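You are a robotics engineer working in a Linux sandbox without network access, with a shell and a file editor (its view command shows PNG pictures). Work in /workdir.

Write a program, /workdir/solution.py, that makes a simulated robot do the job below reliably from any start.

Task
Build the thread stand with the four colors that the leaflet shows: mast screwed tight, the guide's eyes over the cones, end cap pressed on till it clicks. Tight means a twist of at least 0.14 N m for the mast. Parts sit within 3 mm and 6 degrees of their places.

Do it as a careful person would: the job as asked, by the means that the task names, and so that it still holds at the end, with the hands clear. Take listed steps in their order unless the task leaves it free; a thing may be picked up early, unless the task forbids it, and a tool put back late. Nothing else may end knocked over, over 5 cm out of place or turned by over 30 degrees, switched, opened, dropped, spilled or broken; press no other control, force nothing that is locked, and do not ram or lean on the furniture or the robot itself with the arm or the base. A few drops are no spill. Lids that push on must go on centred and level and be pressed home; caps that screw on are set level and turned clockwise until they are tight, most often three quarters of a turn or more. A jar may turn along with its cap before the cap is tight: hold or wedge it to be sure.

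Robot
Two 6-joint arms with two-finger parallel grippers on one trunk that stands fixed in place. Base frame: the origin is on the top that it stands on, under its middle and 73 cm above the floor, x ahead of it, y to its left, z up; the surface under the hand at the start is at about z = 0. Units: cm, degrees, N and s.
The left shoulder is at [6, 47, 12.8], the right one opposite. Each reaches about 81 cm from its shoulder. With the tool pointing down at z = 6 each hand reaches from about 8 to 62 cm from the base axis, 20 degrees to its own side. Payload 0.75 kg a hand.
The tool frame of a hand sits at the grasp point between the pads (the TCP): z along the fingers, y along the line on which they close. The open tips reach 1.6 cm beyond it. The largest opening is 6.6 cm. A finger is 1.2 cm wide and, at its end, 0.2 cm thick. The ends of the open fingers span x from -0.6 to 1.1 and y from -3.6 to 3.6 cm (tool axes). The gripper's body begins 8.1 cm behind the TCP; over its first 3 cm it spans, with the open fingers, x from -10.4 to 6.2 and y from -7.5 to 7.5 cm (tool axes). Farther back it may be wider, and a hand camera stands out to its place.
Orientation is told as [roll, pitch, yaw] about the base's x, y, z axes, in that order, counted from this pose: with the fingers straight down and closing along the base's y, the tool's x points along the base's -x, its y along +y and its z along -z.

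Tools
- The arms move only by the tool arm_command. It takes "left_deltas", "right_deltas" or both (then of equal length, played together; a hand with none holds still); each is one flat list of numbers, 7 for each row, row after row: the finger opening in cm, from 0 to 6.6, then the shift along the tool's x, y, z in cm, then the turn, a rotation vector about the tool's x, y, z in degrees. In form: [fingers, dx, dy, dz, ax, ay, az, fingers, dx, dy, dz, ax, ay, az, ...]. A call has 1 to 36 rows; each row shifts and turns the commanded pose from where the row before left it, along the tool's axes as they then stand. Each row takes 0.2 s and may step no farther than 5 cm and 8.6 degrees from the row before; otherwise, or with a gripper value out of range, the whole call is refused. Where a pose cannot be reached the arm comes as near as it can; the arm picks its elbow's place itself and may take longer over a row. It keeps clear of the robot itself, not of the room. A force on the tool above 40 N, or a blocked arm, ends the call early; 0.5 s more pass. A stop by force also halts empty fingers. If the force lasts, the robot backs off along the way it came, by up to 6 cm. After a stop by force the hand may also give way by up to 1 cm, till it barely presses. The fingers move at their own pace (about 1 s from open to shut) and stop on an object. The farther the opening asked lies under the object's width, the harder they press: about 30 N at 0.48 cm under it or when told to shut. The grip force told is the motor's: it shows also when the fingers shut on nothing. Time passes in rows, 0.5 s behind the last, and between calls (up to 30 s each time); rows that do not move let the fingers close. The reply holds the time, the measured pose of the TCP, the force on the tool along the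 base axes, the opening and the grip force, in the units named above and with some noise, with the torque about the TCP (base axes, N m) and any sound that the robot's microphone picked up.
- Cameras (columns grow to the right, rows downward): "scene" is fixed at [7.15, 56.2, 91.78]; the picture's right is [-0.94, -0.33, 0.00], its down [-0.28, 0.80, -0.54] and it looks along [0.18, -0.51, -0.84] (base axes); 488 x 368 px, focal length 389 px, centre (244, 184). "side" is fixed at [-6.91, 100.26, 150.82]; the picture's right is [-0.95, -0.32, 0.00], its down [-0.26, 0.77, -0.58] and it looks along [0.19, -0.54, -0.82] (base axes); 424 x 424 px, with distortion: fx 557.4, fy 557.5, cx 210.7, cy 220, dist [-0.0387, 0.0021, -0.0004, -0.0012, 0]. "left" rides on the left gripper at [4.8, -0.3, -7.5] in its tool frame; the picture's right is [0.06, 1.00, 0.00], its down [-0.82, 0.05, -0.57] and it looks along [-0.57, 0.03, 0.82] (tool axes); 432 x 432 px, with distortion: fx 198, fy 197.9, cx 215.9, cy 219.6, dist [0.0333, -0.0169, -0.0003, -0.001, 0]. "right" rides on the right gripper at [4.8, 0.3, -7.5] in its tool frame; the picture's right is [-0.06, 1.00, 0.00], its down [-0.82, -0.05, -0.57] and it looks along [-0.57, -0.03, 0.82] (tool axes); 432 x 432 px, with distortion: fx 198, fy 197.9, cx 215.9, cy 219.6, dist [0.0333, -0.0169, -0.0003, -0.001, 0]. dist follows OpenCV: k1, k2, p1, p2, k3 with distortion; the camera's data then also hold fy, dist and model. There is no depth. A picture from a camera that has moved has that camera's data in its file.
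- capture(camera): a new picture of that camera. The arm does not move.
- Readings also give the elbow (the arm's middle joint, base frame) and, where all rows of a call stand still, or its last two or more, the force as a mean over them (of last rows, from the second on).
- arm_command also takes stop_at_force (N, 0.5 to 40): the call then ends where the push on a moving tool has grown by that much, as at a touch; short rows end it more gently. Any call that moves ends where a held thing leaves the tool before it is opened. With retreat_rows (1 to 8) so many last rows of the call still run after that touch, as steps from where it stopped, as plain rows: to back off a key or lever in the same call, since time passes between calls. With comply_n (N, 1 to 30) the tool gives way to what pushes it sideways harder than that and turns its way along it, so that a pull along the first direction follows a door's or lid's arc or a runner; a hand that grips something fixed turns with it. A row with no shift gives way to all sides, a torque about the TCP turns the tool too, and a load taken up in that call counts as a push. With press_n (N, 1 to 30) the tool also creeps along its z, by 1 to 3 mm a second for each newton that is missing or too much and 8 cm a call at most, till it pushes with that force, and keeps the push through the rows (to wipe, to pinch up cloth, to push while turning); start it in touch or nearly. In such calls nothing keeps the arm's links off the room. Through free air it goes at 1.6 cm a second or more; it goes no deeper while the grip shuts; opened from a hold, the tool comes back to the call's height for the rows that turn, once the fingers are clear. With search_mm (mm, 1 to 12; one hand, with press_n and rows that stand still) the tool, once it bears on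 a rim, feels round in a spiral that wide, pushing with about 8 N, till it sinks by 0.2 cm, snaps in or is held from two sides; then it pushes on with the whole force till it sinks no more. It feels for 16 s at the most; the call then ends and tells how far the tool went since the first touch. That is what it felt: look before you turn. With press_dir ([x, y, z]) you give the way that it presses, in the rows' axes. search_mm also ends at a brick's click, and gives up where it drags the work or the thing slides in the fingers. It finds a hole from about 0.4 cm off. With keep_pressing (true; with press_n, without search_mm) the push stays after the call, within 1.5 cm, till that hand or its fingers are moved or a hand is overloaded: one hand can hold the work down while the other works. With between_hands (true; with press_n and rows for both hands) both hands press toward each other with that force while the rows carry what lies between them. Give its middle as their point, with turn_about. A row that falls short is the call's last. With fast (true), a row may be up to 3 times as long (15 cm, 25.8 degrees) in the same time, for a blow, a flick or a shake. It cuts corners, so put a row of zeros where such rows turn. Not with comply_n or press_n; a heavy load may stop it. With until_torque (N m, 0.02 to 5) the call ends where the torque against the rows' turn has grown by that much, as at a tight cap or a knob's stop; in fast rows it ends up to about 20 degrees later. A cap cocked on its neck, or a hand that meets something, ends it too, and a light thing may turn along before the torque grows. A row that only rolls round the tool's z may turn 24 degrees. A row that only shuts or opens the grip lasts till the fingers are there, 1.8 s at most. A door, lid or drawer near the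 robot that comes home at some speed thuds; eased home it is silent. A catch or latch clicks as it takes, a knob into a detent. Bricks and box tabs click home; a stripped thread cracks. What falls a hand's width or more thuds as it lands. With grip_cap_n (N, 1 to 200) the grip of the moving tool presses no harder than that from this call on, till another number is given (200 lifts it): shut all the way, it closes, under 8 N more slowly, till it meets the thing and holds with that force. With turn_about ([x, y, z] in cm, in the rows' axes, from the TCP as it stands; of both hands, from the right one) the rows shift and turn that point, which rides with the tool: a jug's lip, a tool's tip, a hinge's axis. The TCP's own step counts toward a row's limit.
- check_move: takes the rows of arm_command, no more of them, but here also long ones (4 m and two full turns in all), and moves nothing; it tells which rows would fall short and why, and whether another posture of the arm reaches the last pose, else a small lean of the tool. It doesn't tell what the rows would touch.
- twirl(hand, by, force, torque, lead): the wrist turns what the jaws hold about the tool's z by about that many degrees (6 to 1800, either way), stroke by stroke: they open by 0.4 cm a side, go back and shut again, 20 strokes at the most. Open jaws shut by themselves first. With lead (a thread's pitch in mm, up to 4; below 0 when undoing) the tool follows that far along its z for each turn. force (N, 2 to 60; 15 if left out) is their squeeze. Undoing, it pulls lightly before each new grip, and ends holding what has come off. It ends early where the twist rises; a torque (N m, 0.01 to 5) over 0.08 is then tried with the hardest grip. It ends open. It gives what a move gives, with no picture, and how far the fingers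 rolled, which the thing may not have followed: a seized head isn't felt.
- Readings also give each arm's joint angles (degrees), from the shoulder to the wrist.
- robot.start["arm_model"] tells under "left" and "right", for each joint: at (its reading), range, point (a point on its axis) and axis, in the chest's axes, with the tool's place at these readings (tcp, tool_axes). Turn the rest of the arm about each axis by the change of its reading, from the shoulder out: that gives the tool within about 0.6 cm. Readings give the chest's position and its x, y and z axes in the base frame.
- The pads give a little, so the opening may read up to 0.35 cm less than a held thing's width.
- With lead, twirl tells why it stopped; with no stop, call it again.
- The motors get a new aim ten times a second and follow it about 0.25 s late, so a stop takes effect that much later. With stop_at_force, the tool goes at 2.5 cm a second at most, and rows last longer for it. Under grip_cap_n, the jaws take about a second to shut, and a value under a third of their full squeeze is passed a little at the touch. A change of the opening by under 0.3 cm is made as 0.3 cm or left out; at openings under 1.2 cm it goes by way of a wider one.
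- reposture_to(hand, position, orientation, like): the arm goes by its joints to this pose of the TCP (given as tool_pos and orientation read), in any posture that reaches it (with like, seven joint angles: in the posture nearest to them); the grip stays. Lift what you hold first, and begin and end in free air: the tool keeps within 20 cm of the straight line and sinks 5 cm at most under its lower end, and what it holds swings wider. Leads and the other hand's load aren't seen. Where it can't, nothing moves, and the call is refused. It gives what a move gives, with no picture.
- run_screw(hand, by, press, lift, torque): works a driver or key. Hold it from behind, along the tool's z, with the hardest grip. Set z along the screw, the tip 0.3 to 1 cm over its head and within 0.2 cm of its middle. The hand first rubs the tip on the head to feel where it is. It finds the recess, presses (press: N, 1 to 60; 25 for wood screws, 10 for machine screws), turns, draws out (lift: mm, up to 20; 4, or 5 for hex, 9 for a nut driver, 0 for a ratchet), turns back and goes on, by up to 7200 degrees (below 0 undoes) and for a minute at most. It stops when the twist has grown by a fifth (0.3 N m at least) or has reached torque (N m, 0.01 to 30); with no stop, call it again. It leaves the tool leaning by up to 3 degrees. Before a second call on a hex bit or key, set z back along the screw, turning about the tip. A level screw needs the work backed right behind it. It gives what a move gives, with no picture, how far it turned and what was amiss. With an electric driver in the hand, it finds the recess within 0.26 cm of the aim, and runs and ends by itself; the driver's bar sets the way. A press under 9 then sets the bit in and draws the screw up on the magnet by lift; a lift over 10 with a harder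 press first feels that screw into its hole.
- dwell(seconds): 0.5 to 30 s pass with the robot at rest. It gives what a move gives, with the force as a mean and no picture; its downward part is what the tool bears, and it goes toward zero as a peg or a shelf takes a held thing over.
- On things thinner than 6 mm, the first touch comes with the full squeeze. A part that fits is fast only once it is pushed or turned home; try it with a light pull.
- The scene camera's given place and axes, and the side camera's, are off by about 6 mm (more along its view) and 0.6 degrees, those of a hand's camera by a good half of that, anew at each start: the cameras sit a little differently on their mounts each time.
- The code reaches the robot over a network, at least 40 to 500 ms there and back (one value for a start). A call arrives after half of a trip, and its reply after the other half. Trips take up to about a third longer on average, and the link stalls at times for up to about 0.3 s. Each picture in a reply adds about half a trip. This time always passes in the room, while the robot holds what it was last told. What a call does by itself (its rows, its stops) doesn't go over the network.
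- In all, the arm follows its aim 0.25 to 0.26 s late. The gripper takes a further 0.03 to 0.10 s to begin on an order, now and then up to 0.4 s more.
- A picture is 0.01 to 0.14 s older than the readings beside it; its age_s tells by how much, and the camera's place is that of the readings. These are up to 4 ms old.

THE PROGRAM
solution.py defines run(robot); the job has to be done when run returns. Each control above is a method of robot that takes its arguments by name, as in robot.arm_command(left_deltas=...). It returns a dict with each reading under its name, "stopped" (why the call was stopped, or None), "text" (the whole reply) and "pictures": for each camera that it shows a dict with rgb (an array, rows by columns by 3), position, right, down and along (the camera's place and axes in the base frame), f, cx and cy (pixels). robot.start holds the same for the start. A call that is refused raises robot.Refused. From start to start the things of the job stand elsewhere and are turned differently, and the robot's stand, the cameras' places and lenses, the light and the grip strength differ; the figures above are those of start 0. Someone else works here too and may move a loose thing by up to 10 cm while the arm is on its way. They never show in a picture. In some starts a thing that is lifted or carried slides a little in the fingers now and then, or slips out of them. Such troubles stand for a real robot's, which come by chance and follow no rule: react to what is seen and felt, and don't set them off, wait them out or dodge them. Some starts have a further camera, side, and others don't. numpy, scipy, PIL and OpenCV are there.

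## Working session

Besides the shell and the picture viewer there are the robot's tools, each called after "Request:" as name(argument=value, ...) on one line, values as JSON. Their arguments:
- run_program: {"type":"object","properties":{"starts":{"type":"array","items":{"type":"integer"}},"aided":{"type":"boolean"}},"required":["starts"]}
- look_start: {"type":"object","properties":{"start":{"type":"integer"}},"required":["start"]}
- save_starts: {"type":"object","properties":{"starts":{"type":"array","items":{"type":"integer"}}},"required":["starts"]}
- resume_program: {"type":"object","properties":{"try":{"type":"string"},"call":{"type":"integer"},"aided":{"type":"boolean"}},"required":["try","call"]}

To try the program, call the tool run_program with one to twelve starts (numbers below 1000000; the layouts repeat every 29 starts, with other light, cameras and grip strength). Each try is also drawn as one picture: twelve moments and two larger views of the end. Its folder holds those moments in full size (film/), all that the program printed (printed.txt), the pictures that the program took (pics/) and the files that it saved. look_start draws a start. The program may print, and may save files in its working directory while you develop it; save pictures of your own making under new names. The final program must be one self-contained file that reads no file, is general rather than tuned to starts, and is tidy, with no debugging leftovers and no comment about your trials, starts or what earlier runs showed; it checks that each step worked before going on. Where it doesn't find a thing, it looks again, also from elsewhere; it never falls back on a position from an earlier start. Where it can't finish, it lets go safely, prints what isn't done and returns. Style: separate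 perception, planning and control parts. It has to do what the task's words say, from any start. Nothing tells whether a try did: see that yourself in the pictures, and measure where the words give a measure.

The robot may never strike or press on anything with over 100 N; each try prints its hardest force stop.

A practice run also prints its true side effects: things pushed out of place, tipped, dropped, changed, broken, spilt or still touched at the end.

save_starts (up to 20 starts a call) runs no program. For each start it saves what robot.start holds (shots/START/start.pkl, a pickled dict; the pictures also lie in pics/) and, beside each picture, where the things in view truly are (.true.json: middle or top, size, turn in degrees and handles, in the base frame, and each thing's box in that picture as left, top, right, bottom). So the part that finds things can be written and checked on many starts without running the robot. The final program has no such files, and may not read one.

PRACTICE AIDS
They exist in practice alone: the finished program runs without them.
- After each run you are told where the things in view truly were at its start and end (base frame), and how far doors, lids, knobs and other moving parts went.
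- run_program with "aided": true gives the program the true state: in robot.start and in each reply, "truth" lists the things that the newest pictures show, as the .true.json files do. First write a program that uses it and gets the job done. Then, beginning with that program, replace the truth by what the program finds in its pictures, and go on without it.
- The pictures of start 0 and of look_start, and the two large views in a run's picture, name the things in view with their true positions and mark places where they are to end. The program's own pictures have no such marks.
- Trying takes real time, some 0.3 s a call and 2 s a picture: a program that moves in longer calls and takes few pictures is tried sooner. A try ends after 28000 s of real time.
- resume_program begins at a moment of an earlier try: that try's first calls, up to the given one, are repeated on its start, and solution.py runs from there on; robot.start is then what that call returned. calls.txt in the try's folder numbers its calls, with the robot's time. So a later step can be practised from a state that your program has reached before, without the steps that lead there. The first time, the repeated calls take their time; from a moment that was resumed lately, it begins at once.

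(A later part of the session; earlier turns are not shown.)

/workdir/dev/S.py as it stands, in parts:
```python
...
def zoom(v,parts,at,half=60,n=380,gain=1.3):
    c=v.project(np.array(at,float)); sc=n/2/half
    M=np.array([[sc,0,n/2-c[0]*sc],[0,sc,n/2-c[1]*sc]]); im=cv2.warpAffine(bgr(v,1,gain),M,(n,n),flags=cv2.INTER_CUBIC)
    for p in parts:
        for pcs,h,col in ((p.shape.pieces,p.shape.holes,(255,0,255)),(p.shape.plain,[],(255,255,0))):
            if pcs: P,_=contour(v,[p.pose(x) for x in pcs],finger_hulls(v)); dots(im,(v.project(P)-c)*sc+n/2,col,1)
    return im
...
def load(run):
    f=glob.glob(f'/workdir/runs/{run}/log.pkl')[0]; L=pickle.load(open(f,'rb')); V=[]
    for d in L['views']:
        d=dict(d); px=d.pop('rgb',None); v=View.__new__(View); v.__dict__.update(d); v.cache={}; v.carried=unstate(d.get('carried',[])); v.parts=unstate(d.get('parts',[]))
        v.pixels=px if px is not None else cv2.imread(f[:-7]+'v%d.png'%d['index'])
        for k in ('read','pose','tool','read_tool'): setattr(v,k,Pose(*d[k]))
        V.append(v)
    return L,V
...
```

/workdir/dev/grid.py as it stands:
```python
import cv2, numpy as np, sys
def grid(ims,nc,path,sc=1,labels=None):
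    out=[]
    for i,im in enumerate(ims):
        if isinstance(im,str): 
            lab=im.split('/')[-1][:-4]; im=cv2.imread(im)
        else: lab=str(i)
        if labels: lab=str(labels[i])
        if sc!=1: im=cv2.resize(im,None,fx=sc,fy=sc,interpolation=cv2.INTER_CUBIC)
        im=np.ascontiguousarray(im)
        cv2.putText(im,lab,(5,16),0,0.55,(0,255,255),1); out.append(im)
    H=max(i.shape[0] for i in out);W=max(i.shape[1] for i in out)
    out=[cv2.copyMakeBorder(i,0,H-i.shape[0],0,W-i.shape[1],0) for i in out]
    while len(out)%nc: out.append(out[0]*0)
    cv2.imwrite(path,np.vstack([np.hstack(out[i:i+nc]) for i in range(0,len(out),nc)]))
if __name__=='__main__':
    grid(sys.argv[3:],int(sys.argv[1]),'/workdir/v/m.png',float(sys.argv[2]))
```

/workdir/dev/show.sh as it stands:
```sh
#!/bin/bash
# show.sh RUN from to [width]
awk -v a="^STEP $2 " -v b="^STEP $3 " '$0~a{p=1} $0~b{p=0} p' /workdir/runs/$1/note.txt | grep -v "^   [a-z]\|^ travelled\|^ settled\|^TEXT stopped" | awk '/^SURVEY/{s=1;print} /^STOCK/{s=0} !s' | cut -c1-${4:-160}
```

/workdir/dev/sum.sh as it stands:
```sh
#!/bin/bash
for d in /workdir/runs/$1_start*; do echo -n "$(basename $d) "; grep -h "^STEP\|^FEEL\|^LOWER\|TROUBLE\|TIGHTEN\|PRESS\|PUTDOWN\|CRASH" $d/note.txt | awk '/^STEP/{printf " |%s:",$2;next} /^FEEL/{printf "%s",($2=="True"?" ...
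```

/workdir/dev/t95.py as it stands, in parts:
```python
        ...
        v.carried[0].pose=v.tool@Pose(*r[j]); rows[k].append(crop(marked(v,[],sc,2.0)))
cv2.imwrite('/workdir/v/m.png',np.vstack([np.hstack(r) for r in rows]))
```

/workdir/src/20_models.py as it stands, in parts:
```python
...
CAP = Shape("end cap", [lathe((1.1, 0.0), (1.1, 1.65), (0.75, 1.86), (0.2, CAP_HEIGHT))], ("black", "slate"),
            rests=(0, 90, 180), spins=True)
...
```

Request:
run_program(starts=[100,101,102,103,104,105,106,107,108,110,111,112])

```text
start 100: the program ran to its end; ended at 820 s after 538 calls; force stops 0; side effects: none; picture: runs/038_start100/film.png
truly, at the start (base frame, cm): cone stand base middle [25.6, 3.4, 4.8], turned 89.0 degrees; cone holder middle [44.6, 40.1, 3.0], turned 54.0 degrees; cone holder middle [34.7, 33.1, 3.0], turned 126.0 degrees; cone holder middle [34.8, 24.0, 3.0], turned -90.0 degrees; cone holder middle [35.0, 42.0, 3.0], turned 81.0 degrees; blue thread cone middle [33.2, -50.8, 2.2], turned -153.0 degrees; white thread cone middle [26.0, -19.5, 6.1], turned -90.0 degrees; black thread cone middle [45.6, -25.0, 6.1], turned 73.0 degrees; beige thread cone middle [35.0, -19.5, 6.1], turned -90.0 degrees; thread guide middle [43.2, 2.0, 1.6], turned -90.0 degrees; mast middle [26.9, 42.9, 13.8], turned -88.0 degrees; end cap middle [44.0, 31.1, 1.9], turned -81.0 degrees; red thread cone middle [26.0, -28.5, 6.1], turned -90.0 degrees; green work board middle [34.5, 2.0, 0.5], turned -90.0 degrees; peg block middle [27.0, 41.8, 2.5], turned -90.0 degrees; leaflet middle [63.3, 9.2, 13.3], turned -89.0 degrees
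truly, at the end (base frame, cm): cone stand base middle [25.3, 3.2, 4.8], turned 90.0 degrees; cone holder middle [27.8, -8.0, 4.6], turned 19.0 degrees; cone holder middle [27.7, 6.9, 4.6], turned 79.0 degrees; cone holder middle [27.8, -0.5, 4.6], turned -118.0 degrees; cone holder middle [27.7, 14.4, 4.6], turned 157.0 degrees; blue thread cone middle [27.9, -8.1, 8.1], turned 84.0 degrees; white thread cone middle [27.8, -0.3, 8.1], turned -70.0 degrees; black thread cone middle [27.8, 6.8, 8.1], turned 122.0 degrees; beige thread cone middle [27.6, 14.3, 8.1], turned -34.0 degrees; thread guide middle [24.4, 3.3, 24.4], turned 91.0 degrees; mast middle [21.6, 3.2, 15.0], turned 149.0 degrees; end cap middle [21.6, 3.2, 26.1], turned -144.0 degrees; red thread cone middle [26.0, -28.5, 6.1], turned -90.0 degrees; peg block middle [27.0, 41.8, 2.5], turned -90.0 degrees
The leaflet shows: blue, white, black, beige
mast: the mast does not get tight
thread guide: the fingers did not close on the thread guide as they should
The thread stand is built.

start 101: the program ran to its end; ended at 1014 s after 504 calls; force stops 0; side effects: none; picture: runs/038_start101/film.png
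truly, at the start (base frame, cm): cone stand base middle [24.9, 0.9, 4.8], turned 100.0 degrees; cone holder middle [26.0, 24.0, 3.0], turned -90.0 degrees; cone holder middle [45.4, 35.1, 3.0], turned -23.0 degrees; cone holder middle [34.8, 24.0, 3.0], turned -90.0 degrees; cone holder middle [43.1, 46.2, 3.0], turned -159.0 degrees; blue thread cone middle [35.4, -31.2, 6.1], turned 56.0 degrees; white thread cone middle [44.8, -25.1, 6.1], turned 111.0 degrees; black thread cone middle [32.9, -51.3, 2.2], turned -7.0 degrees; beige thread cone middle [35.0, -19.5, 6.1], turned -90.0 degrees; thread guide middle [39.5, -0.3, 1.6], turned 92.0 degrees; mast middle [27.0, 41.8, 13.8], turned -90.0 degrees; end cap middle [36.5, 44.4, 1.9], turned 77.0 degrees; red thread cone middle [26.0, -28.5, 6.1], turned -90.0 degrees; green work board middle [34.5, 2.0, 0.5], turned -90.0 degrees; leaflet middle [61.5, 10.6, 13.3], turned -87.0 degrees; peg block middle [27.0, 41.8, 2.5], turned -90.0 degrees
truly, at the end (base frame, cm): cone stand base middle [24.9, 0.9, 4.8], turned 100.0 degrees; cone holder middle [28.1, -2.3, 4.6], turned -106.0 degrees; cone holder middle [25.4, 12.4, 4.6], turned -99.0 degrees; cone holder middle [29.4, -9.7, 4.6], turned -108.0 degrees; cone holder middle [26.8, 5.0, 4.6], turned 142.0 degrees; blue thread cone middle [29.3, -9.6, 8.1], turned 97.0 degrees; white thread cone middle [28.1, -2.3, 8.1], turned 169.0 degrees; black thread cone middle [26.8, 4.8, 8.1], turned 31.0 degrees; beige thread cone middle [25.4, 12.3, 8.1], turned -40.0 degrees; thread guide middle [24.1, 0.8, 24.4], turned 100.0 degrees; mast middle [21.3, 0.2, 15.0], turned 55.0 degrees; end cap middle [21.3, 0.2, 26.1], turned 7.0 degrees; red thread cone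 middle [26.0, -28.5, 6.1], turned -90.0 degrees; peg block middle [27.0, 41.8, 2.5], turned -90.0 degrees
The leaflet shows: blue, white, black, beige
black cone: the black cone is not where it was
black cone: the black cone is not where it was
The thread stand is built.

start 102: the program ran to its end; ended at 707 s after 494 calls; force stops 0; side effects: none; picture: runs/038_start102/film.png
truly, at the start (base frame, cm): cone stand base middle [23.1, 10.9, 4.7], turned -118.0 degrees; cone holder middle [26.0, 34.0, 3.0], turned -90.0 degrees; cone holder middle [26.0, 42.8, 3.0], turned -90.0 degrees; cone holder middle [34.8, 34.0, 3.0], turned -90.0 degrees; cone holder middle [45.1, 52.6, 3.0], turned 179.0 degrees; blue thread cone middle [43.0, -17.2, 6.1], turned 98.0 degrees; white thread cone middle [33.6, -30.8, 6.1], turned -76.0 degrees; black thread cone middle [26.0, -27.5, 6.1], turned -90.0 degrees; beige thread cone middle [35.0, -9.5, 6.1], turned -90.0 degrees; thread guide middle [43.2, 12.0, 1.6], turned -90.0 degrees; mast middle [27.0, 51.8, 13.8], turned -90.0 degrees; end cap middle [44.3, 47.2, 1.9], turned 6.0 degrees; red thread cone middle [26.0, -18.5, 6.1], turned -90.0 degrees; green work board middle [34.5, 12.0, 0.5], turned -90.0 degrees; leaflet middle [60.4, 24.9, 13.3], turned -90.0 degrees; peg block middle [27.0, 51.8, 2.5], turned -90.0 degrees
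truly, at the end (base frame, cm): cone stand base middle [23.0, 10.8, 4.7], turned -118.0 degrees; cone holder middle [22.5, 15.4, 4.4], turned -134.0 degrees; cone holder middle [15.5, 2.1, 3.9], turned -127.0 degrees; cone holder middle [25.9, 22.0, 4.6], turned -124.0 degrees; cone holder middle [19.0, 8.7, 4.1], turned 65.0 degrees; blue thread cone middle [25.6, 22.0, 8.2], turned 115.0 degrees; white thread cone middle [22.2, 15.5, 7.9], turned -118.0 degrees; black thread cone middle [18.6, 8.8, 7.7], turned -60.0 degrees; beige thread cone middle [15.2, 2.2, 7.4], turned -67.0 degrees; thread guide middle [22.3, 10.4, 24.2], turned -117.0 degrees; mast middle [25.5, 9.1, 15.0], turned -156.0 degrees; end cap middle [24.7, 9.1, 26.2], turned -27.0 degrees; red thread cone middle [26.0, -18.5, 6.1], turned -90.0 degrees; peg block middle [27.0, 51.8, 2.5], turned -90.0 degrees; green work board middle [34.5, 12.0, 0.5], turned -90.0 degrees; leaflet middle [60.4, 24.9, 13.3], turned -90.0 degrees
The leaflet shows: blue, white, black, beige
cone holder: a cone holder is no longer where it was
The thread stand is built.

start 103: the program ran to its end; ended at 1045 s after 664 calls; force stops 0; side effects: none; picture: runs/038_start103/film.png
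truly, at the start (base frame, cm): cone stand base middle [29.8, 2.0, 4.8], turned -90.0 degrees; cone holder middle [26.0, 24.0, 3.0], turned -90.0 degrees; cone holder middle [43.3, 37.5, 3.0], turned -154.0 degrees; cone holder middle [34.8, 24.0, 3.0], turned -90.0 degrees; cone holder middle [35.5, 43.9, 3.0], turned -9.0 degrees; blue thread cone middle [38.7, -38.3, 6.1], turned -72.0 degrees; white thread cone middle [26.0, -19.5, 6.1], turned -90.0 degrees; black thread cone middle [38.4, -29.2, 6.1], turned -139.0 degrees; beige thread cone middle [35.0, -19.5, 6.1], turned -90.0 degrees; thread guide middle [43.2, 2.0, 1.6], turned -90.0 degrees; mast middle [27.0, 41.8, 13.8], turned -90.0 degrees; end cap middle [43.1, 48.7, 1.1], turned -168.0 degrees; red thread cone middle [26.0, -28.5, 6.1], turned -90.0 degrees; green work board middle [34.5, 2.0, 0.5], turned -90.0 degrees; leaflet middle [62.8, 17.3, 13.3], turned -88.0 degrees; peg block middle [27.0, 41.8, 2.5], turned -90.0 degrees
truly, at the end (base frame, cm): cone stand base middle [29.8, 2.0, 4.8], turned -90.0 degrees; cone holder middle [27.3, 13.4, 4.6], turned -80.0 degrees; cone holder middle [27.3, -1.7, 4.6], turned 162.0 degrees; cone holder middle [27.3, 5.7, 4.6], turned -112.0 degrees; cone holder middle [27.3, -9.2, 4.6], turned 41.0 degrees; blue thread cone middle [27.4, 13.5, 8.1], turned -44.0 degrees; white thread cone middle [27.2, 5.6, 8.1], turned 14.0 degrees; black thread cone middle [27.3, -1.6, 8.1], turned -95.0 degrees; beige thread cone middle [27.3, -9.1, 8.1], turned -63.0 degrees; thread guide middle [30.7, 2.0, 24.3], turned -90.0 degrees; mast middle [33.5, 2.0, 15.0], turned 159.0 degrees; end cap middle [42.1, -7.9, 2.0], turned -54.0 degrees; red thread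 cone middle [26.0, -28.5, 6.1], turned -90.0 degrees; peg block middle [27.0, 41.8, 2.5], turned -90.0 degrees
The leaflet shows: blue, white, black, beige
end cap: the end cap is not where it was put
end cap: there is no end cap that can be brought to its seat
end cap: there is no end cap that can be brought to its seat
end cap: there is no end cap that can be brought to its seat
end cap: there is no end cap that can be brought to its seat
end cap: there is no end cap that can be brought to its seat
Stopped: gave up on the end cap. Not done: end cap.

start 104: the program ran to its end; ended at 692 s after 402 calls; force stops 0; side effects: none; picture: runs/038_start104/film.png
truly, at the start (base frame, cm): cone stand base middle [20.3, 0.8, 4.4], turned 56.0 degrees; cone holder middle [26.6, 24.3, 3.0], turned -90.0 degrees; cone holder middle [35.3, 32.4, 3.0], turned -163.0 degrees; cone holder middle [35.4, 24.3, 3.0], turned -90.0 degrees; cone holder middle [45.9, 32.1, 3.0], turned -120.0 degrees; blue thread cone middle [36.6, -36.7, 6.1], turned 3.0 degrees; white thread cone middle [26.6, -19.2, 6.1], turned -90.0 degrees; black thread cone middle [26.7, -37.2, 6.1], turned -90.0 degrees; beige thread cone middle [35.6, -19.2, 6.1], turned -90.0 degrees; thread guide middle [43.8, 2.3, 1.6], turned -90.0 degrees; mast middle [27.5, 42.1, 13.8], turned -90.0 degrees; end cap middle [39.3, 38.6, 1.9], turned -71.0 degrees; green work board middle [35.1, 2.3, 0.5], turned -90.0 degrees; red thread cone middle [26.6, -28.2, 6.1], turned -90.0 degrees; leaflet middle [62.1, 16.7, 13.3], turned -88.0 degrees; peg block middle [27.5, 42.1, 2.5], turned -90.0 degrees
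truly, at the end (base frame, cm): cone stand base middle [20.1, 0.9, 4.4], turned 55.0 degrees; cone holder middle [15.7, -9.7, 3.9], turned -136.0 degrees; cone holder middle [24.2, 2.6, 4.4], turned 133.0 degrees; cone holder middle [20.0, -3.5, 4.2], turned -141.0 degrees; cone holder middle [28.5, 8.7, 4.7], turned -142.0 degrees; blue thread cone middle [15.5, -9.6, 7.4], turned 57.0 degrees; white thread cone middle [19.7, -3.4, 7.7], turned -72.0 degrees; black thread cone middle [23.9, 2.6, 8.0], turned -69.0 degrees; beige thread cone middle [28.2, 8.8, 8.2], turned -55.0 degrees; thread guide middle [18.1, 1.4, 23.9], turned 55.0 degrees; mast middle [16.4, 3.0, 14.4], turned -151.0 degrees; end cap middle [15.7, 3.0, 25.5], turned -78.0 degrees; red thread cone middle [26.7, -28.2, 6.1], turned -90.0 degrees; peg block middle [27.6, 42.1, 2.5], turned -90.0 degrees
The leaflet shows: blue, white, black, beige
The thread stand is built.

start 105: the program ran to its end; ended at 907 s after 654 calls; force stops 0; side effects: none; picture: runs/038_start105/film.png
truly, at the start (base frame, cm): cone stand base middle [29.8, 2.0, 4.8], turned -90.0 degrees; cone holder middle [26.0, 24.0, 3.0], turned -90.0 degrees; cone holder middle [43.3, 31.8, 3.0], turned 160.0 degrees; cone holder middle [34.8, 24.0, 3.0], turned -90.0 degrees; cone holder middle [34.8, 32.8, 3.0], turned -90.0 degrees; blue thread cone middle [45.2, -26.3, 6.1], turned -108.0 degrees; white thread cone middle [26.0, -19.5, 6.1], turned -90.0 degrees; black thread cone middle [37.3, -39.6, 6.1], turned -73.0 degrees; beige thread cone middle [35.0, -19.5, 6.1], turned -90.0 degrees; thread guide middle [43.2, 2.0, 1.6], turned -90.0 degrees; mast middle [27.0, 41.8, 13.8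], turned -90.0 degrees; end cap middle [42.3, 39.1, 1.9], turned 100.0 degrees; green work board middle [34.5, 2.0, 0.5], turned -90.0 degrees; red thread cone middle [26.0, -28.5, 6.1], turned -90.0 degrees; peg block middle [27.0, 41.8, 2.5], turned -90.0 degrees; leaflet middle [62.6, 15.3, 13.3], turned -89.0 degrees
truly, at the end (base frame, cm): cone stand base middle [29.8, 2.0, 4.8], turned -90.0 degrees; cone holder middle [27.3, -1.8, 4.6], turned -119.0 degrees; cone holder middle [27.3, 5.8, 4.6], turned 127.0 degrees; cone holder middle [27.3, 13.3, 4.6], turned -107.0 degrees; cone holder middle [27.3, -9.2, 4.6], turned -161.0 degrees; blue thread cone middle [27.5, 13.4, 8.1], turned -74.0 degrees; white thread cone middle [27.4, 6.0, 8.1], turned 20.0 degrees; black thread cone middle [27.4, -1.9, 8.1], turned -28.0 degrees; beige thread cone middle [27.4, -9.1, 8.1], turned -73.0 degrees; thread guide middle [30.6, 2.0, 24.4], turned -90.0 degrees; mast middle [33.5, 2.0, 15.0], turned -115.0 degrees; end cap middle [33.5, 2.0, 26.1], turned 62.0 degrees; red thread cone middle [26.0, -28.5, 6.1], turned -90.0 degrees; peg block middle [27.0, 41.8, 2.5], turned -90.0 degrees
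The leaflet shows: blue, white, black, beige
The thread stand is built.

start 106: the program ran to its end; ended at 646 s after 451 calls; force stops 0; side effects: none; picture: runs/038_start106/film.png
truly, at the start (base frame, cm): cone stand base middle [22.7, 2.4, 4.8], turned 84.0 degrees; cone holder middle [42.1, 38.2, 3.0], turned 125.0 degrees; cone holder middle [42.6, 30.7, 3.0], turned -177.0 degrees; cone holder middle [34.8, 24.0, 3.0], turned -90.0 degrees; cone holder middle [34.8, 32.8, 3.0], turned -90.0 degrees; blue thread cone middle [31.6, -42.0, 6.1], turned 153.0 degrees; white thread cone middle [42.9, -31.0, 6.1], turned 126.0 degrees; black thread cone middle [46.8, -21.3, 6.1], turned 153.0 degrees; beige thread cone middle [35.0, -19.5, 6.1], turned -90.0 degrees; thread guide middle [36.4, 3.0, 1.6], turned 91.0 degrees; mast middle [27.0, 41.8, 13.8], turned -90.0 degrees; end cap middle [40.3, 48.3, 1.4], turned 100.0 degrees; red thread cone middle [26.0, -28.5, 6.1], turned -90.0 degrees; green work board middle [34.5, 2.0, 0.5], turned -90.0 degrees; leaflet middle [61.8, 13.1, 13.3], turned -91.0 degrees; peg block middle [27.0, 41.8, 2.5], turned -90.0 degrees
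truly, at the end (base frame, cm): cone stand base middle [22.5, 2.4, 4.8], turned 83.0 degrees; cone holder middle [25.4, 5.8, 4.6], turned 79.0 degrees; cone holder middle [24.6, -1.6, 4.6], turned 169.0 degrees; cone holder middle [23.7, -9.1, 4.6], turned -101.0 degrees; cone holder middle [26.3, 13.3, 4.6], turned -124.0 degrees; blue thread cone middle [23.7, -9.1, 8.1], turned -160.0 degrees; white thread cone middle [24.7, -1.5, 8.1], turned 171.0 degrees; black thread cone middle [25.4, 5.7, 8.1], turned 180.0 degrees; beige thread cone middle [26.4, 13.3, 8.1], turned -62.0 degrees; thread guide middle [21.6, 2.5, 24.4], turned 83.0 degrees; mast middle [18.8, 2.8, 15.0], turned -150.0 degrees; end cap middle [18.8, 2.8, 26.1], turned 20.0 degrees; red thread cone middle [26.0, -28.5, 6.1], turned -90.0 degrees; peg block middle [27.0, 41.8, 2.5], turned -90.0 degrees
The leaflet shows: blue, white, black, beige
The thread stand is built.

start 107: the simulator could not run this start; take another

start 108: the program ran to its end; ended at 862 s after 527 calls; force stops 0; side effects: none; picture: runs/038_start108/film.png
truly, at the start (base frame, cm): cone stand base middle [29.8, -3.0, 4.8], turned -90.0 degrees; cone holder middle [26.0, 19.0, 3.0], turned -90.0 degrees; cone holder middle [39.1, 27.7, 3.0], turned -1.0 degrees; cone holder middle [34.6, 16.8, 3.0], turned -1.0 degrees; cone holder middle [45.0, 37.2, 3.0], turned 126.0 degrees; blue thread cone middle [43.5, -28.2, 6.1], turned 54.0 degrees; white thread cone middle [26.0, -24.5, 6.1], turned -90.0 degrees; black thread cone middle [39.4, -37.4, 6.1], turned 13.0 degrees; beige thread cone middle [35.0, -24.5, 6.1], turned -90.0 degrees; thread guide middle [43.9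, -4.5, 1.6], turned 96.0 degrees; mast middle [27.0, 36.8, 13.8], turned -90.0 degrees; end cap middle [32.9, 40.5, 1.9], turned -107.0 degrees; green work board middle [34.5, -3.0, 0.5], turned -90.0 degrees; red thread cone middle [26.0, -33.5, 6.1], turned -90.0 degrees; leaflet middle [60.9, 10.8, 13.3], turned -90.0 degrees; peg block middle [27.0, 36.8, 2.5], turned -90.0 degrees
truly, at the end (base frame, cm): cone stand base middle [29.8, -3.0, 4.8], turned -90.0 degrees; cone holder middle [27.3, -14.2, 4.6], turned -174.0 degrees; cone holder middle [27.3, 8.3, 4.6], turned -35.0 degrees; cone holder middle [27.3, 0.7, 4.6], turned -30.0 degrees; cone holder middle [27.3, -6.7, 4.6], turned 79.0 degrees; blue thread cone middle [27.4, 8.5, 8.1], turned -35.0 degrees; white thread cone middle [27.3, 0.8, 8.1], turned -86.0 degrees; black thread cone middle [27.4, -6.6, 8.1], turned 50.0 degrees; beige thread cone middle [27.4, -14.2, 8.1], turned -65.0 degrees; thread guide middle [30.7, -2.9, 24.4], turned -91.0 degrees; mast middle [33.5, -3.0, 15.0], turned -121.0 degrees; end cap middle [33.5, -3.0, 26.1], turned -32.0 degrees; red thread cone middle [26.0, -33.5, 6.1], turned -90.0 degrees; peg block middle [27.0, 36.8, 2.5], turned -90.0 degrees
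The leaflet shows: blue, white, black, beige
blue cone: the blue cone is not where it was
The thread stand is built.

start 110: the program ran to its end; ended at 693 s after 420 calls; force stops 0; side effects: none; picture: runs/038_start110/film.png
truly, at the start (base frame, cm): cone stand base middle [23.2, 13.8, 4.8], turned 92.0 degrees; cone holder middle [46.6, 40.0, 3.0], turned -82.0 degrees; cone holder middle [26.7, 42.3, 3.0], turned -90.0 degrees; cone holder middle [34.2, 7.7, 3.0], turned 111.0 degrees; cone holder middle [43.1, 50.6, 3.0], turned 76.0 degrees; blue thread cone middle [36.4, -27.6, 6.1], turned 59.0 degrees; white thread cone middle [26.2, -10.0, 6.1], turned -90.0 degrees; black thread cone middle [42.4, -13.9, 6.1], turned -176.0 degrees; beige thread cone middle [35.2, -10.0, 6.1], turned -90.0 degrees; thread guide middle [43.6, 11.4, 1.6], turned -90.0 degrees; mast middle [27.7, 51.3, 13.8], turned -90.0 degrees; end cap middle [36.5, 56.4, 1.9], turned 156.0 degrees; green work board middle [34.9, 11.5, 0.5], turned -90.0 degrees; red thread cone middle [26.2, -19.0, 6.1], turned -90.0 degrees; leaflet middle [62.2, 15.8, 13.3], turned -93.0 degrees; peg block middle [27.7, 51.3, 2.5], turned -90.0 degrees
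truly, at the end (base frame, cm): cone stand base middle [23.1, 13.8, 4.8], turned 92.0 degrees; cone holder middle [25.7, 10.1, 4.6], turned -175.0 degrees; cone holder middle [25.2, 25.0, 4.6], turned -177.0 degrees; cone holder middle [25.5, 17.5, 4.6], turned 76.0 degrees; cone holder middle [26.0, 2.6, 4.6], turned 30.0 degrees; blue thread cone middle [26.1, 2.6, 8.1], turned 45.0 degrees; white thread cone middle [25.8, 9.9, 8.1], turned -99.0 degrees; black thread cone middle [37.3, -21.9, 6.1], turned -176.0 degrees; beige thread cone middle [25.2, 24.9, 8.1], turned -86.0 degrees; thread guide middle [22.2, 13.7, 24.4], turned 92.0 degrees; mast middle [19.4, 13.6, 15.0], turned -169.0 degrees; end cap middle [19.4, 13.6, 26.1], turned 55.0 degrees; red thread cone middle [26.2, -19.0, 6.1], turned -90.0 degrees; peg block middle [27.7, 51.3, 2.5], turned -90.0 degrees; green work board middle [34.9, 11.5, 0.5], turned -90.0 degrees
The leaflet shows: blue, white, black, beige
black cone: a black cone is no longer where it was
The thread stand is built.

start 111: the program ran to its end; ended at 833 s after 466 calls; force stops 0; side effects: none; picture: runs/038_start111/film.png
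truly, at the start (base frame, cm): cone stand base middle [29.8, 2.0, 4.8], turned -90.0 degrees; cone holder middle [44.3, 36.9, 3.0], turned -86.0 degrees; cone holder middle [26.0, 32.8, 3.0], turned -90.0 degrees; cone holder middle [35.6, 21.9, 3.0], turned 49.0 degrees; cone holder middle [36.1, 48.2, 2.7], turned 89.0 degrees; blue thread cone middle [44.4, -22.0, 6.1], turned 3.0 degrees; white thread cone middle [26.0, -19.5, 6.1], turned -90.0 degrees; black thread cone middle [38.0, -30.4, 6.1], turned 166.0 degrees; beige thread cone middle [35.0, -19.5, 6.1], turned -90.0 degrees; thread guide middle [44.1, -1.3, 1.6], turned -97.0 degrees; mast middle [27.0, 41.8, 13.8], turned -90.0 degrees; end cap middle [42.9, 44.3, 1.9], turned -25.0 degrees; red thread cone middle [26.0, -28.5, 6.1], turned -90.0 degrees; green work board middle [34.5, 2.0, 0.5], turned -90.0 degrees; leaflet middle [63.6, 17.2, 13.3], turned -90.0 degrees; peg block middle [27.0, 41.8, 2.5], turned -90.0 degrees
truly, at the end (base frame, cm): cone stand base middle [29.8, 2.0, 4.8], turned -90.0 degrees; cone holder middle [27.4, 5.8, 4.6], turned -136.0 degrees; cone holder middle [27.4, -9.2, 4.6], turned -165.0 degrees; cone holder middle [27.4, 13.3, 4.6], turned 33.0 degrees; cone holder middle [27.3, -1.8, 4.6], turned 5.0 degrees; blue thread cone middle [27.4, 13.3, 8.1], turned -65.0 degrees; white thread cone middle [27.4, 5.8, 8.1], turned 14.0 degrees; black thread cone middle [27.4, -1.9, 8.1], turned -164.0 degrees; beige thread cone middle [27.3, -9.3, 8.1], turned -55.0 degrees; thread guide middle [30.7, 2.1, 24.4], turned -91.0 degrees; mast middle [33.5, 2.0, 15.0], turned -144.0 degrees; end cap middle [33.5, 2.0, 26.1], turned -77.0 degrees; red thread cone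 middle [26.0, -28.5, 6.1], turned -90.0 degrees; peg block middle [27.0, 41.8, 2.5], turned -90.0 degrees
The leaflet shows: blue, white, black, beige
beige cone: a beige cone is no longer where it was
The thread stand is built.

start 112: the program ran to its end; ended at 680 s after 433 calls; force stops 0; side effects: none; picture: runs/038_start112/film.png
truly, at the start (base frame, cm): cone stand base middle [29.8, -3.0, 4.8], turned -90.0 degrees; cone holder middle [26.0, 19.0, 3.0], turned -90.0 degrees; cone holder middle [26.0, 27.8, 3.0], turned -90.0 degrees; cone holder middle [34.8, 19.0, 3.0], turned -90.0 degrees; cone holder middle [46.1, 32.1, 3.0], turned -156.0 degrees; blue thread cone middle [45.1, -26.0, 6.1], turned 19.0 degrees; white thread cone middle [26.0, -24.5, 6.1], turned -90.0 degrees; black thread cone middle [34.6, -44.2, 6.1], turned 62.0 degrees; beige thread cone middle [35.0, -24.5, 6.1], turned -90.0 degrees; thread guide middle [43.2, -3.0, 1.6], turned -90.0 degrees; mast middle [27.0, 36.8, 13.8], turned -90.0 degrees; end cap middle [44.9, 38.3, 1.9], turned 91.0 degrees; red thread cone middle [26.0, -33.5, 6.1], turned -90.0 degrees; green work board middle [34.5, -3.0, 0.5], turned -90.0 degrees; leaflet middle [62.4, 11.6, 13.3], turned -89.0 degrees; peg block middle [27.0, 36.8, 2.5], turned -90.0 degrees
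truly, at the end (base frame, cm): cone stand base middle [29.8, -3.0, 4.8], turned -90.0 degrees; cone holder middle [27.3, 0.7, 4.6], turned -101.0 degrees; cone holder middle [27.3, -14.2, 4.6], turned 147.0 degrees; cone holder middle [27.4, 8.3, 4.6], turned -105.0 degrees; cone holder middle [27.4, -6.7, 4.6], turned 178.0 degrees; blue thread cone middle [27.4, 8.4, 8.1], turned 6.0 degrees; white thread cone middle [27.4, 0.8, 8.1], turned -93.0 degrees; black thread cone middle [27.4, -6.6, 8.1], turned 115.0 degrees; beige thread cone middle [27.2, -14.1, 8.1], turned -76.0 degrees; thread guide middle [30.7, -2.9, 24.4], turned -91.0 degrees; mast middle [33.5, -3.0, 15.0], turned -121.0 degrees; end cap middle [33.5, -3.0, 26.1], turned 69.0 degrees; red thread cone middle [26.0, -33.5, 6.1], turned -90.0 degrees; peg block middle [27.0, 36.8, 2.5], turned -90.0 degrees
The leaflet shows: blue, white, black, beige
The thread stand is built.
```

```bash
cd /workdir; dev/sum.sh 038 2>/dev/null | grep -v "no longer where" | cut -c1-130; dev/show.sh 038_start110 6 7 170 | grep -v "^  #" | head; awk '/^STEP 6/{p=1} /^STEP 7/{p=0} p' runs/038_start110/note.txt | grep "black cone" | cut -c1-170
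```

```text
038_start100  |0:+ |1:+ |2:+ |3:+ |4:>+ |5:+ |6:>+ |7:>+ |8:+TT!TT |9:!+ |10:-+-PT CALLS 538 MB 267 cpu 70.95
      1 TROUBLE the mast does not get tight ['persist', 'do', 'screw']
      1 TROUBLE the fingers did not close on the thread guide as they should ['persist', 'do', 'fit', 'pick']
038_start101  |0:+ |1:+ |2:+ |3:+ |4:+ |5:+ |6:!!>-+ |7:>+ |8:+TT |9:>+ |10:+-PT CALLS 504 MB 265 cpu 79.54
      2 TROUBLE the black cone is not where it was ['persist', 'do', 'fit', 'pick']
038_start102  |0:+ |1:+ |2:+ |3:!+ |4:>+ |5:+ |6:+ |7:+ |8:----+TT |9:+ |10:+-PT CALLS 494 MB 275 cpu 59.47
038_start103  |0:+ |1:+ |2:+ |3:+ |4:-+ |5:-+ |6:+ |7:+ |8:---+TT |9:>+ |10:>+!!!!!!! CALLS 664 MB 267 cpu 76.46
      1 TROUBLE the end cap is not where it was put ['do', 'fit', 'insert', 'release']
      5 TROUBLE there is no end cap that can be brought to its seat ['persist', 'do', 'fit', 'grasp']
      1 TROUBLE gave up on the end cap ['<module>', 'run', 'run', 'persist']
038_start104  |0:+ |1:+ |2:+ |3:+ |4:+ |5:+ |6:+ |7:+ |8:+TT |9:>+ |10:+-PT CALLS 402 MB 267 cpu 69.71
038_start105  |0:+ |1:+ |2:+ |3:+ |4:-+ |5:+ |6:+ |7:+ |8:--------------+TT |9:>+L+ |10:-+-PT CALLS 654 MB 268 cpu 65.6
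038_start106  |0:+L+ |1:--+ |2:-+ |3:+ |4:+ |5:+ |6:+ |7:>+ |8:+TT |9:+ |10:+-PT CALLS 451 MB 266 cpu 50.69
038_start108  |0:+ |1:+ |2:+ |3:>+ |4:!+ |5:+ |6:+ |7:+ |8:----+TT |9:>+ |10:+-PT CALLS 527 MB 275 cpu 60.9
      1 TROUBLE the blue cone is not where it was ['persist', 'do', 'fit', 'pick']
038_start110  |0:--+ |1:+ |2:+ |3:+ |4:+ |5:+ |6:! |7:+ |8:+TT |9:+ |10:+-PT CALLS 420 MB 267 cpu 55.92
038_start111  |0:+ |1:+ |2:+ |3:+ |4:+ |5:+ |6:+ |7:!+ |8:+TT |9:>>+ |10:+-PT CALLS 466 MB 267 cpu 55.39
038_start112  |0:+ |1:+ |2:+ |3:>+ |4:+ |5:+ |6:+ |7:+ |8:+TT |9:>+ |10:+-PT CALLS 433 MB 267 cpu 51.68
STEP 6 black cone MB 267
PICK black cone right lean 0 p[ 41.92 -13.84   0.89] t0.0/-146 y-0.0 q [43. 30. 76.  0. 75. 39.]
TROUBLE a black cone is no longer where it was ['outer', 'pick', 'outer', 'look', 'check']
SURVEY 0
STOCK 15 board [34.27 11.45 -0.14] 
SEATED black cone p[-0.13  0.1  -0.78] t2.4/74 y0.1
STEP 6 black cone MB 267
PICK black cone right lean 0 p[ 41.92 -13.84   0.89] t0.0/-146 y-0.0 q [43. 30. 76.  0. 75. 39.]
TROUBLE a black cone is no longer where it was ['outer', 'pick', 'outer', 'look', 'check']
 refit black cone v66 7 p[ 41.92 -13.84   0.89] t0.0/-146 y-0.0 moved [0. 0. 0.] 0.01/4 0.01/5 FAILED
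   black cone p[24.89 17.35  2.11] t2.9/170 y92.3
SEATED black cone p[-0.13  0.1  -0.78] t2.4/74 y0.1
```

```bash
cd /workdir; dev/show.sh 038_start103 10 11 200 | grep -v "^  #" | head -30
```

```text
STEP 10 end cap MB 267
INSPECTED p[43.2  47.72  1.01] t85.3/95 y45.9
PICK end cap left lean 55 p[43.2  47.72  1.01] t85.3/95 y45.9 q [-19.  20. 112.  34.  62.  56.]
 refit end cap v97 1 p[43.17 47.64  0.9 ] t85.3/94 y44.5 moved [-0.02 -0.08 -0.11] 0.86/38 
 load v98 slid [ 0.02  0.09 -0.11] turned [-0.06  0.07  0.19] 0.86/30   g2.05
PUTDOWN left p[ 13.81 -13.99   2.03] t144.0/-92 y91.6
 load v99 slid [-0.    0.14 -0.  ] turned [ 0.17  0.21 -0.06] 0.91/31   g2.05
 refit end cap v100 1 p[ 13.69 -14.61  -0.42] t0.6/99 y-97.0 moved [-0.19 -0.48 -0.42] 0.67/32 0.98/45 
INSPECTED p[ 13.72 -14.21  -0.06] t2.1/-109 y-96.6
PICK end cap left lean 20 p[ 13.72 -14.21  -0.06] t2.1/-109 y-96.6 q [84. 48. 57. -3. 57.  5.]
 refit end cap v104 1 p[ 13.76 -14.54  -0.5 ] t1.4/-88 y-96.6 moved [ 0.04 -0.33 -0.44] 0.49/23 0.76/34 
 load v105 slid [0. 0. 0.] turned [0. 0. 0.] 0.14/4 WIDE LOST g2.05
INSERT left q [62. 23. 52. -5. 85. 11.]
 load v106 slid [0. 0. 0.] turned [0. 0. 0.] 0.29/10 WIDE LOST g2.05
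 refit base v106 1 p[29.98  2.01  0.91] t0.0/-117 y-89.7 moved [-0.01  0.04  0.  ] 0.85/64 
 refit thread guide v106 1 p[33.62  1.98 23.81] t4.2/-169 y-89.6 moved [-0.06  0.01  0.06] 0.94/259 
FEEL True off [ 0.02 -0.09] h [ 0.98  0.57  0.41  0.13 -0.03 -0.27 -0.49 -0.61] side [0.02 0.13 0.07 0.07 0.07 0.14 0.09 0.07] Fz -1.2
 load v107 slid [0. 0. 0.] turned [0. 0. 0.] 0.29/8 WIDE LOST g2.05
 load v108 slid [0. 0. 0.] turned [0. 0. 0.] 0.25/7 WIDE LOST g2.05
LOWER True [0.01 0.05 0.55] F [ 3.9 -9.5  9.8]
TEXT heard: thud
 refit end cap v109 1 p[33.52  1.96 25.21] t0.0/154 y-65.6 moved [0. 0. 0.] 0.27/7 0.26/8 FAILED
TROUBLE the end cap is not where it was put ['do', 'fit', 'outer', 'insert', 'release']
SURVEY 0
STOCK 15 board [34.69  2.02  0.23] 
INSPECTED p[43.15 -7.37  1.98] t90.0/-146 y-155.6
TROUBLE there is no end cap that can be brought to its seat ['outer', 'persist', 'do', 'fit', 'grasp']
SURVEY 1
STOCK 15 board [34.7   2.02  0.23] 
INSPECTED p[43.17 -7.36  1.97] t90.0/-147 y-152.2
```

```bash
cd /workdir/dev; cat > t97.py <<'E'
from S import *
run,idx=sys.argv[1].split(':'); L,V=load(run); ims=[]; at=np.array(sys.argv[2].split(','),float) if len(sys.argv)>2 else None
for i in map(int,idx.split(',')):
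    v=V[i]; caps=[p for p in v.parts+v.carried if p.shape is CAP]
    c=v.carried[0].middle if v.carried else at
    im=zoom(v,caps,c,half=45,n=300,gain=1.6); cv2.putText(im,str(i),(5,20),0,.7,(0,255,255),2); ims.append(im)
while len(ims)%5: ims.append(ims[0]*0)
cv2.imwrite('/workdir/v/m.png',np.vstack([np.hstack(ims[i:i+5]) for i in range(0,len(ims),5)]))
E
python3 t97.py 038_start103:98,99,100,101,102,103,104,105,106,108 13.7,-14.2,1
```

```text
(no output)
```

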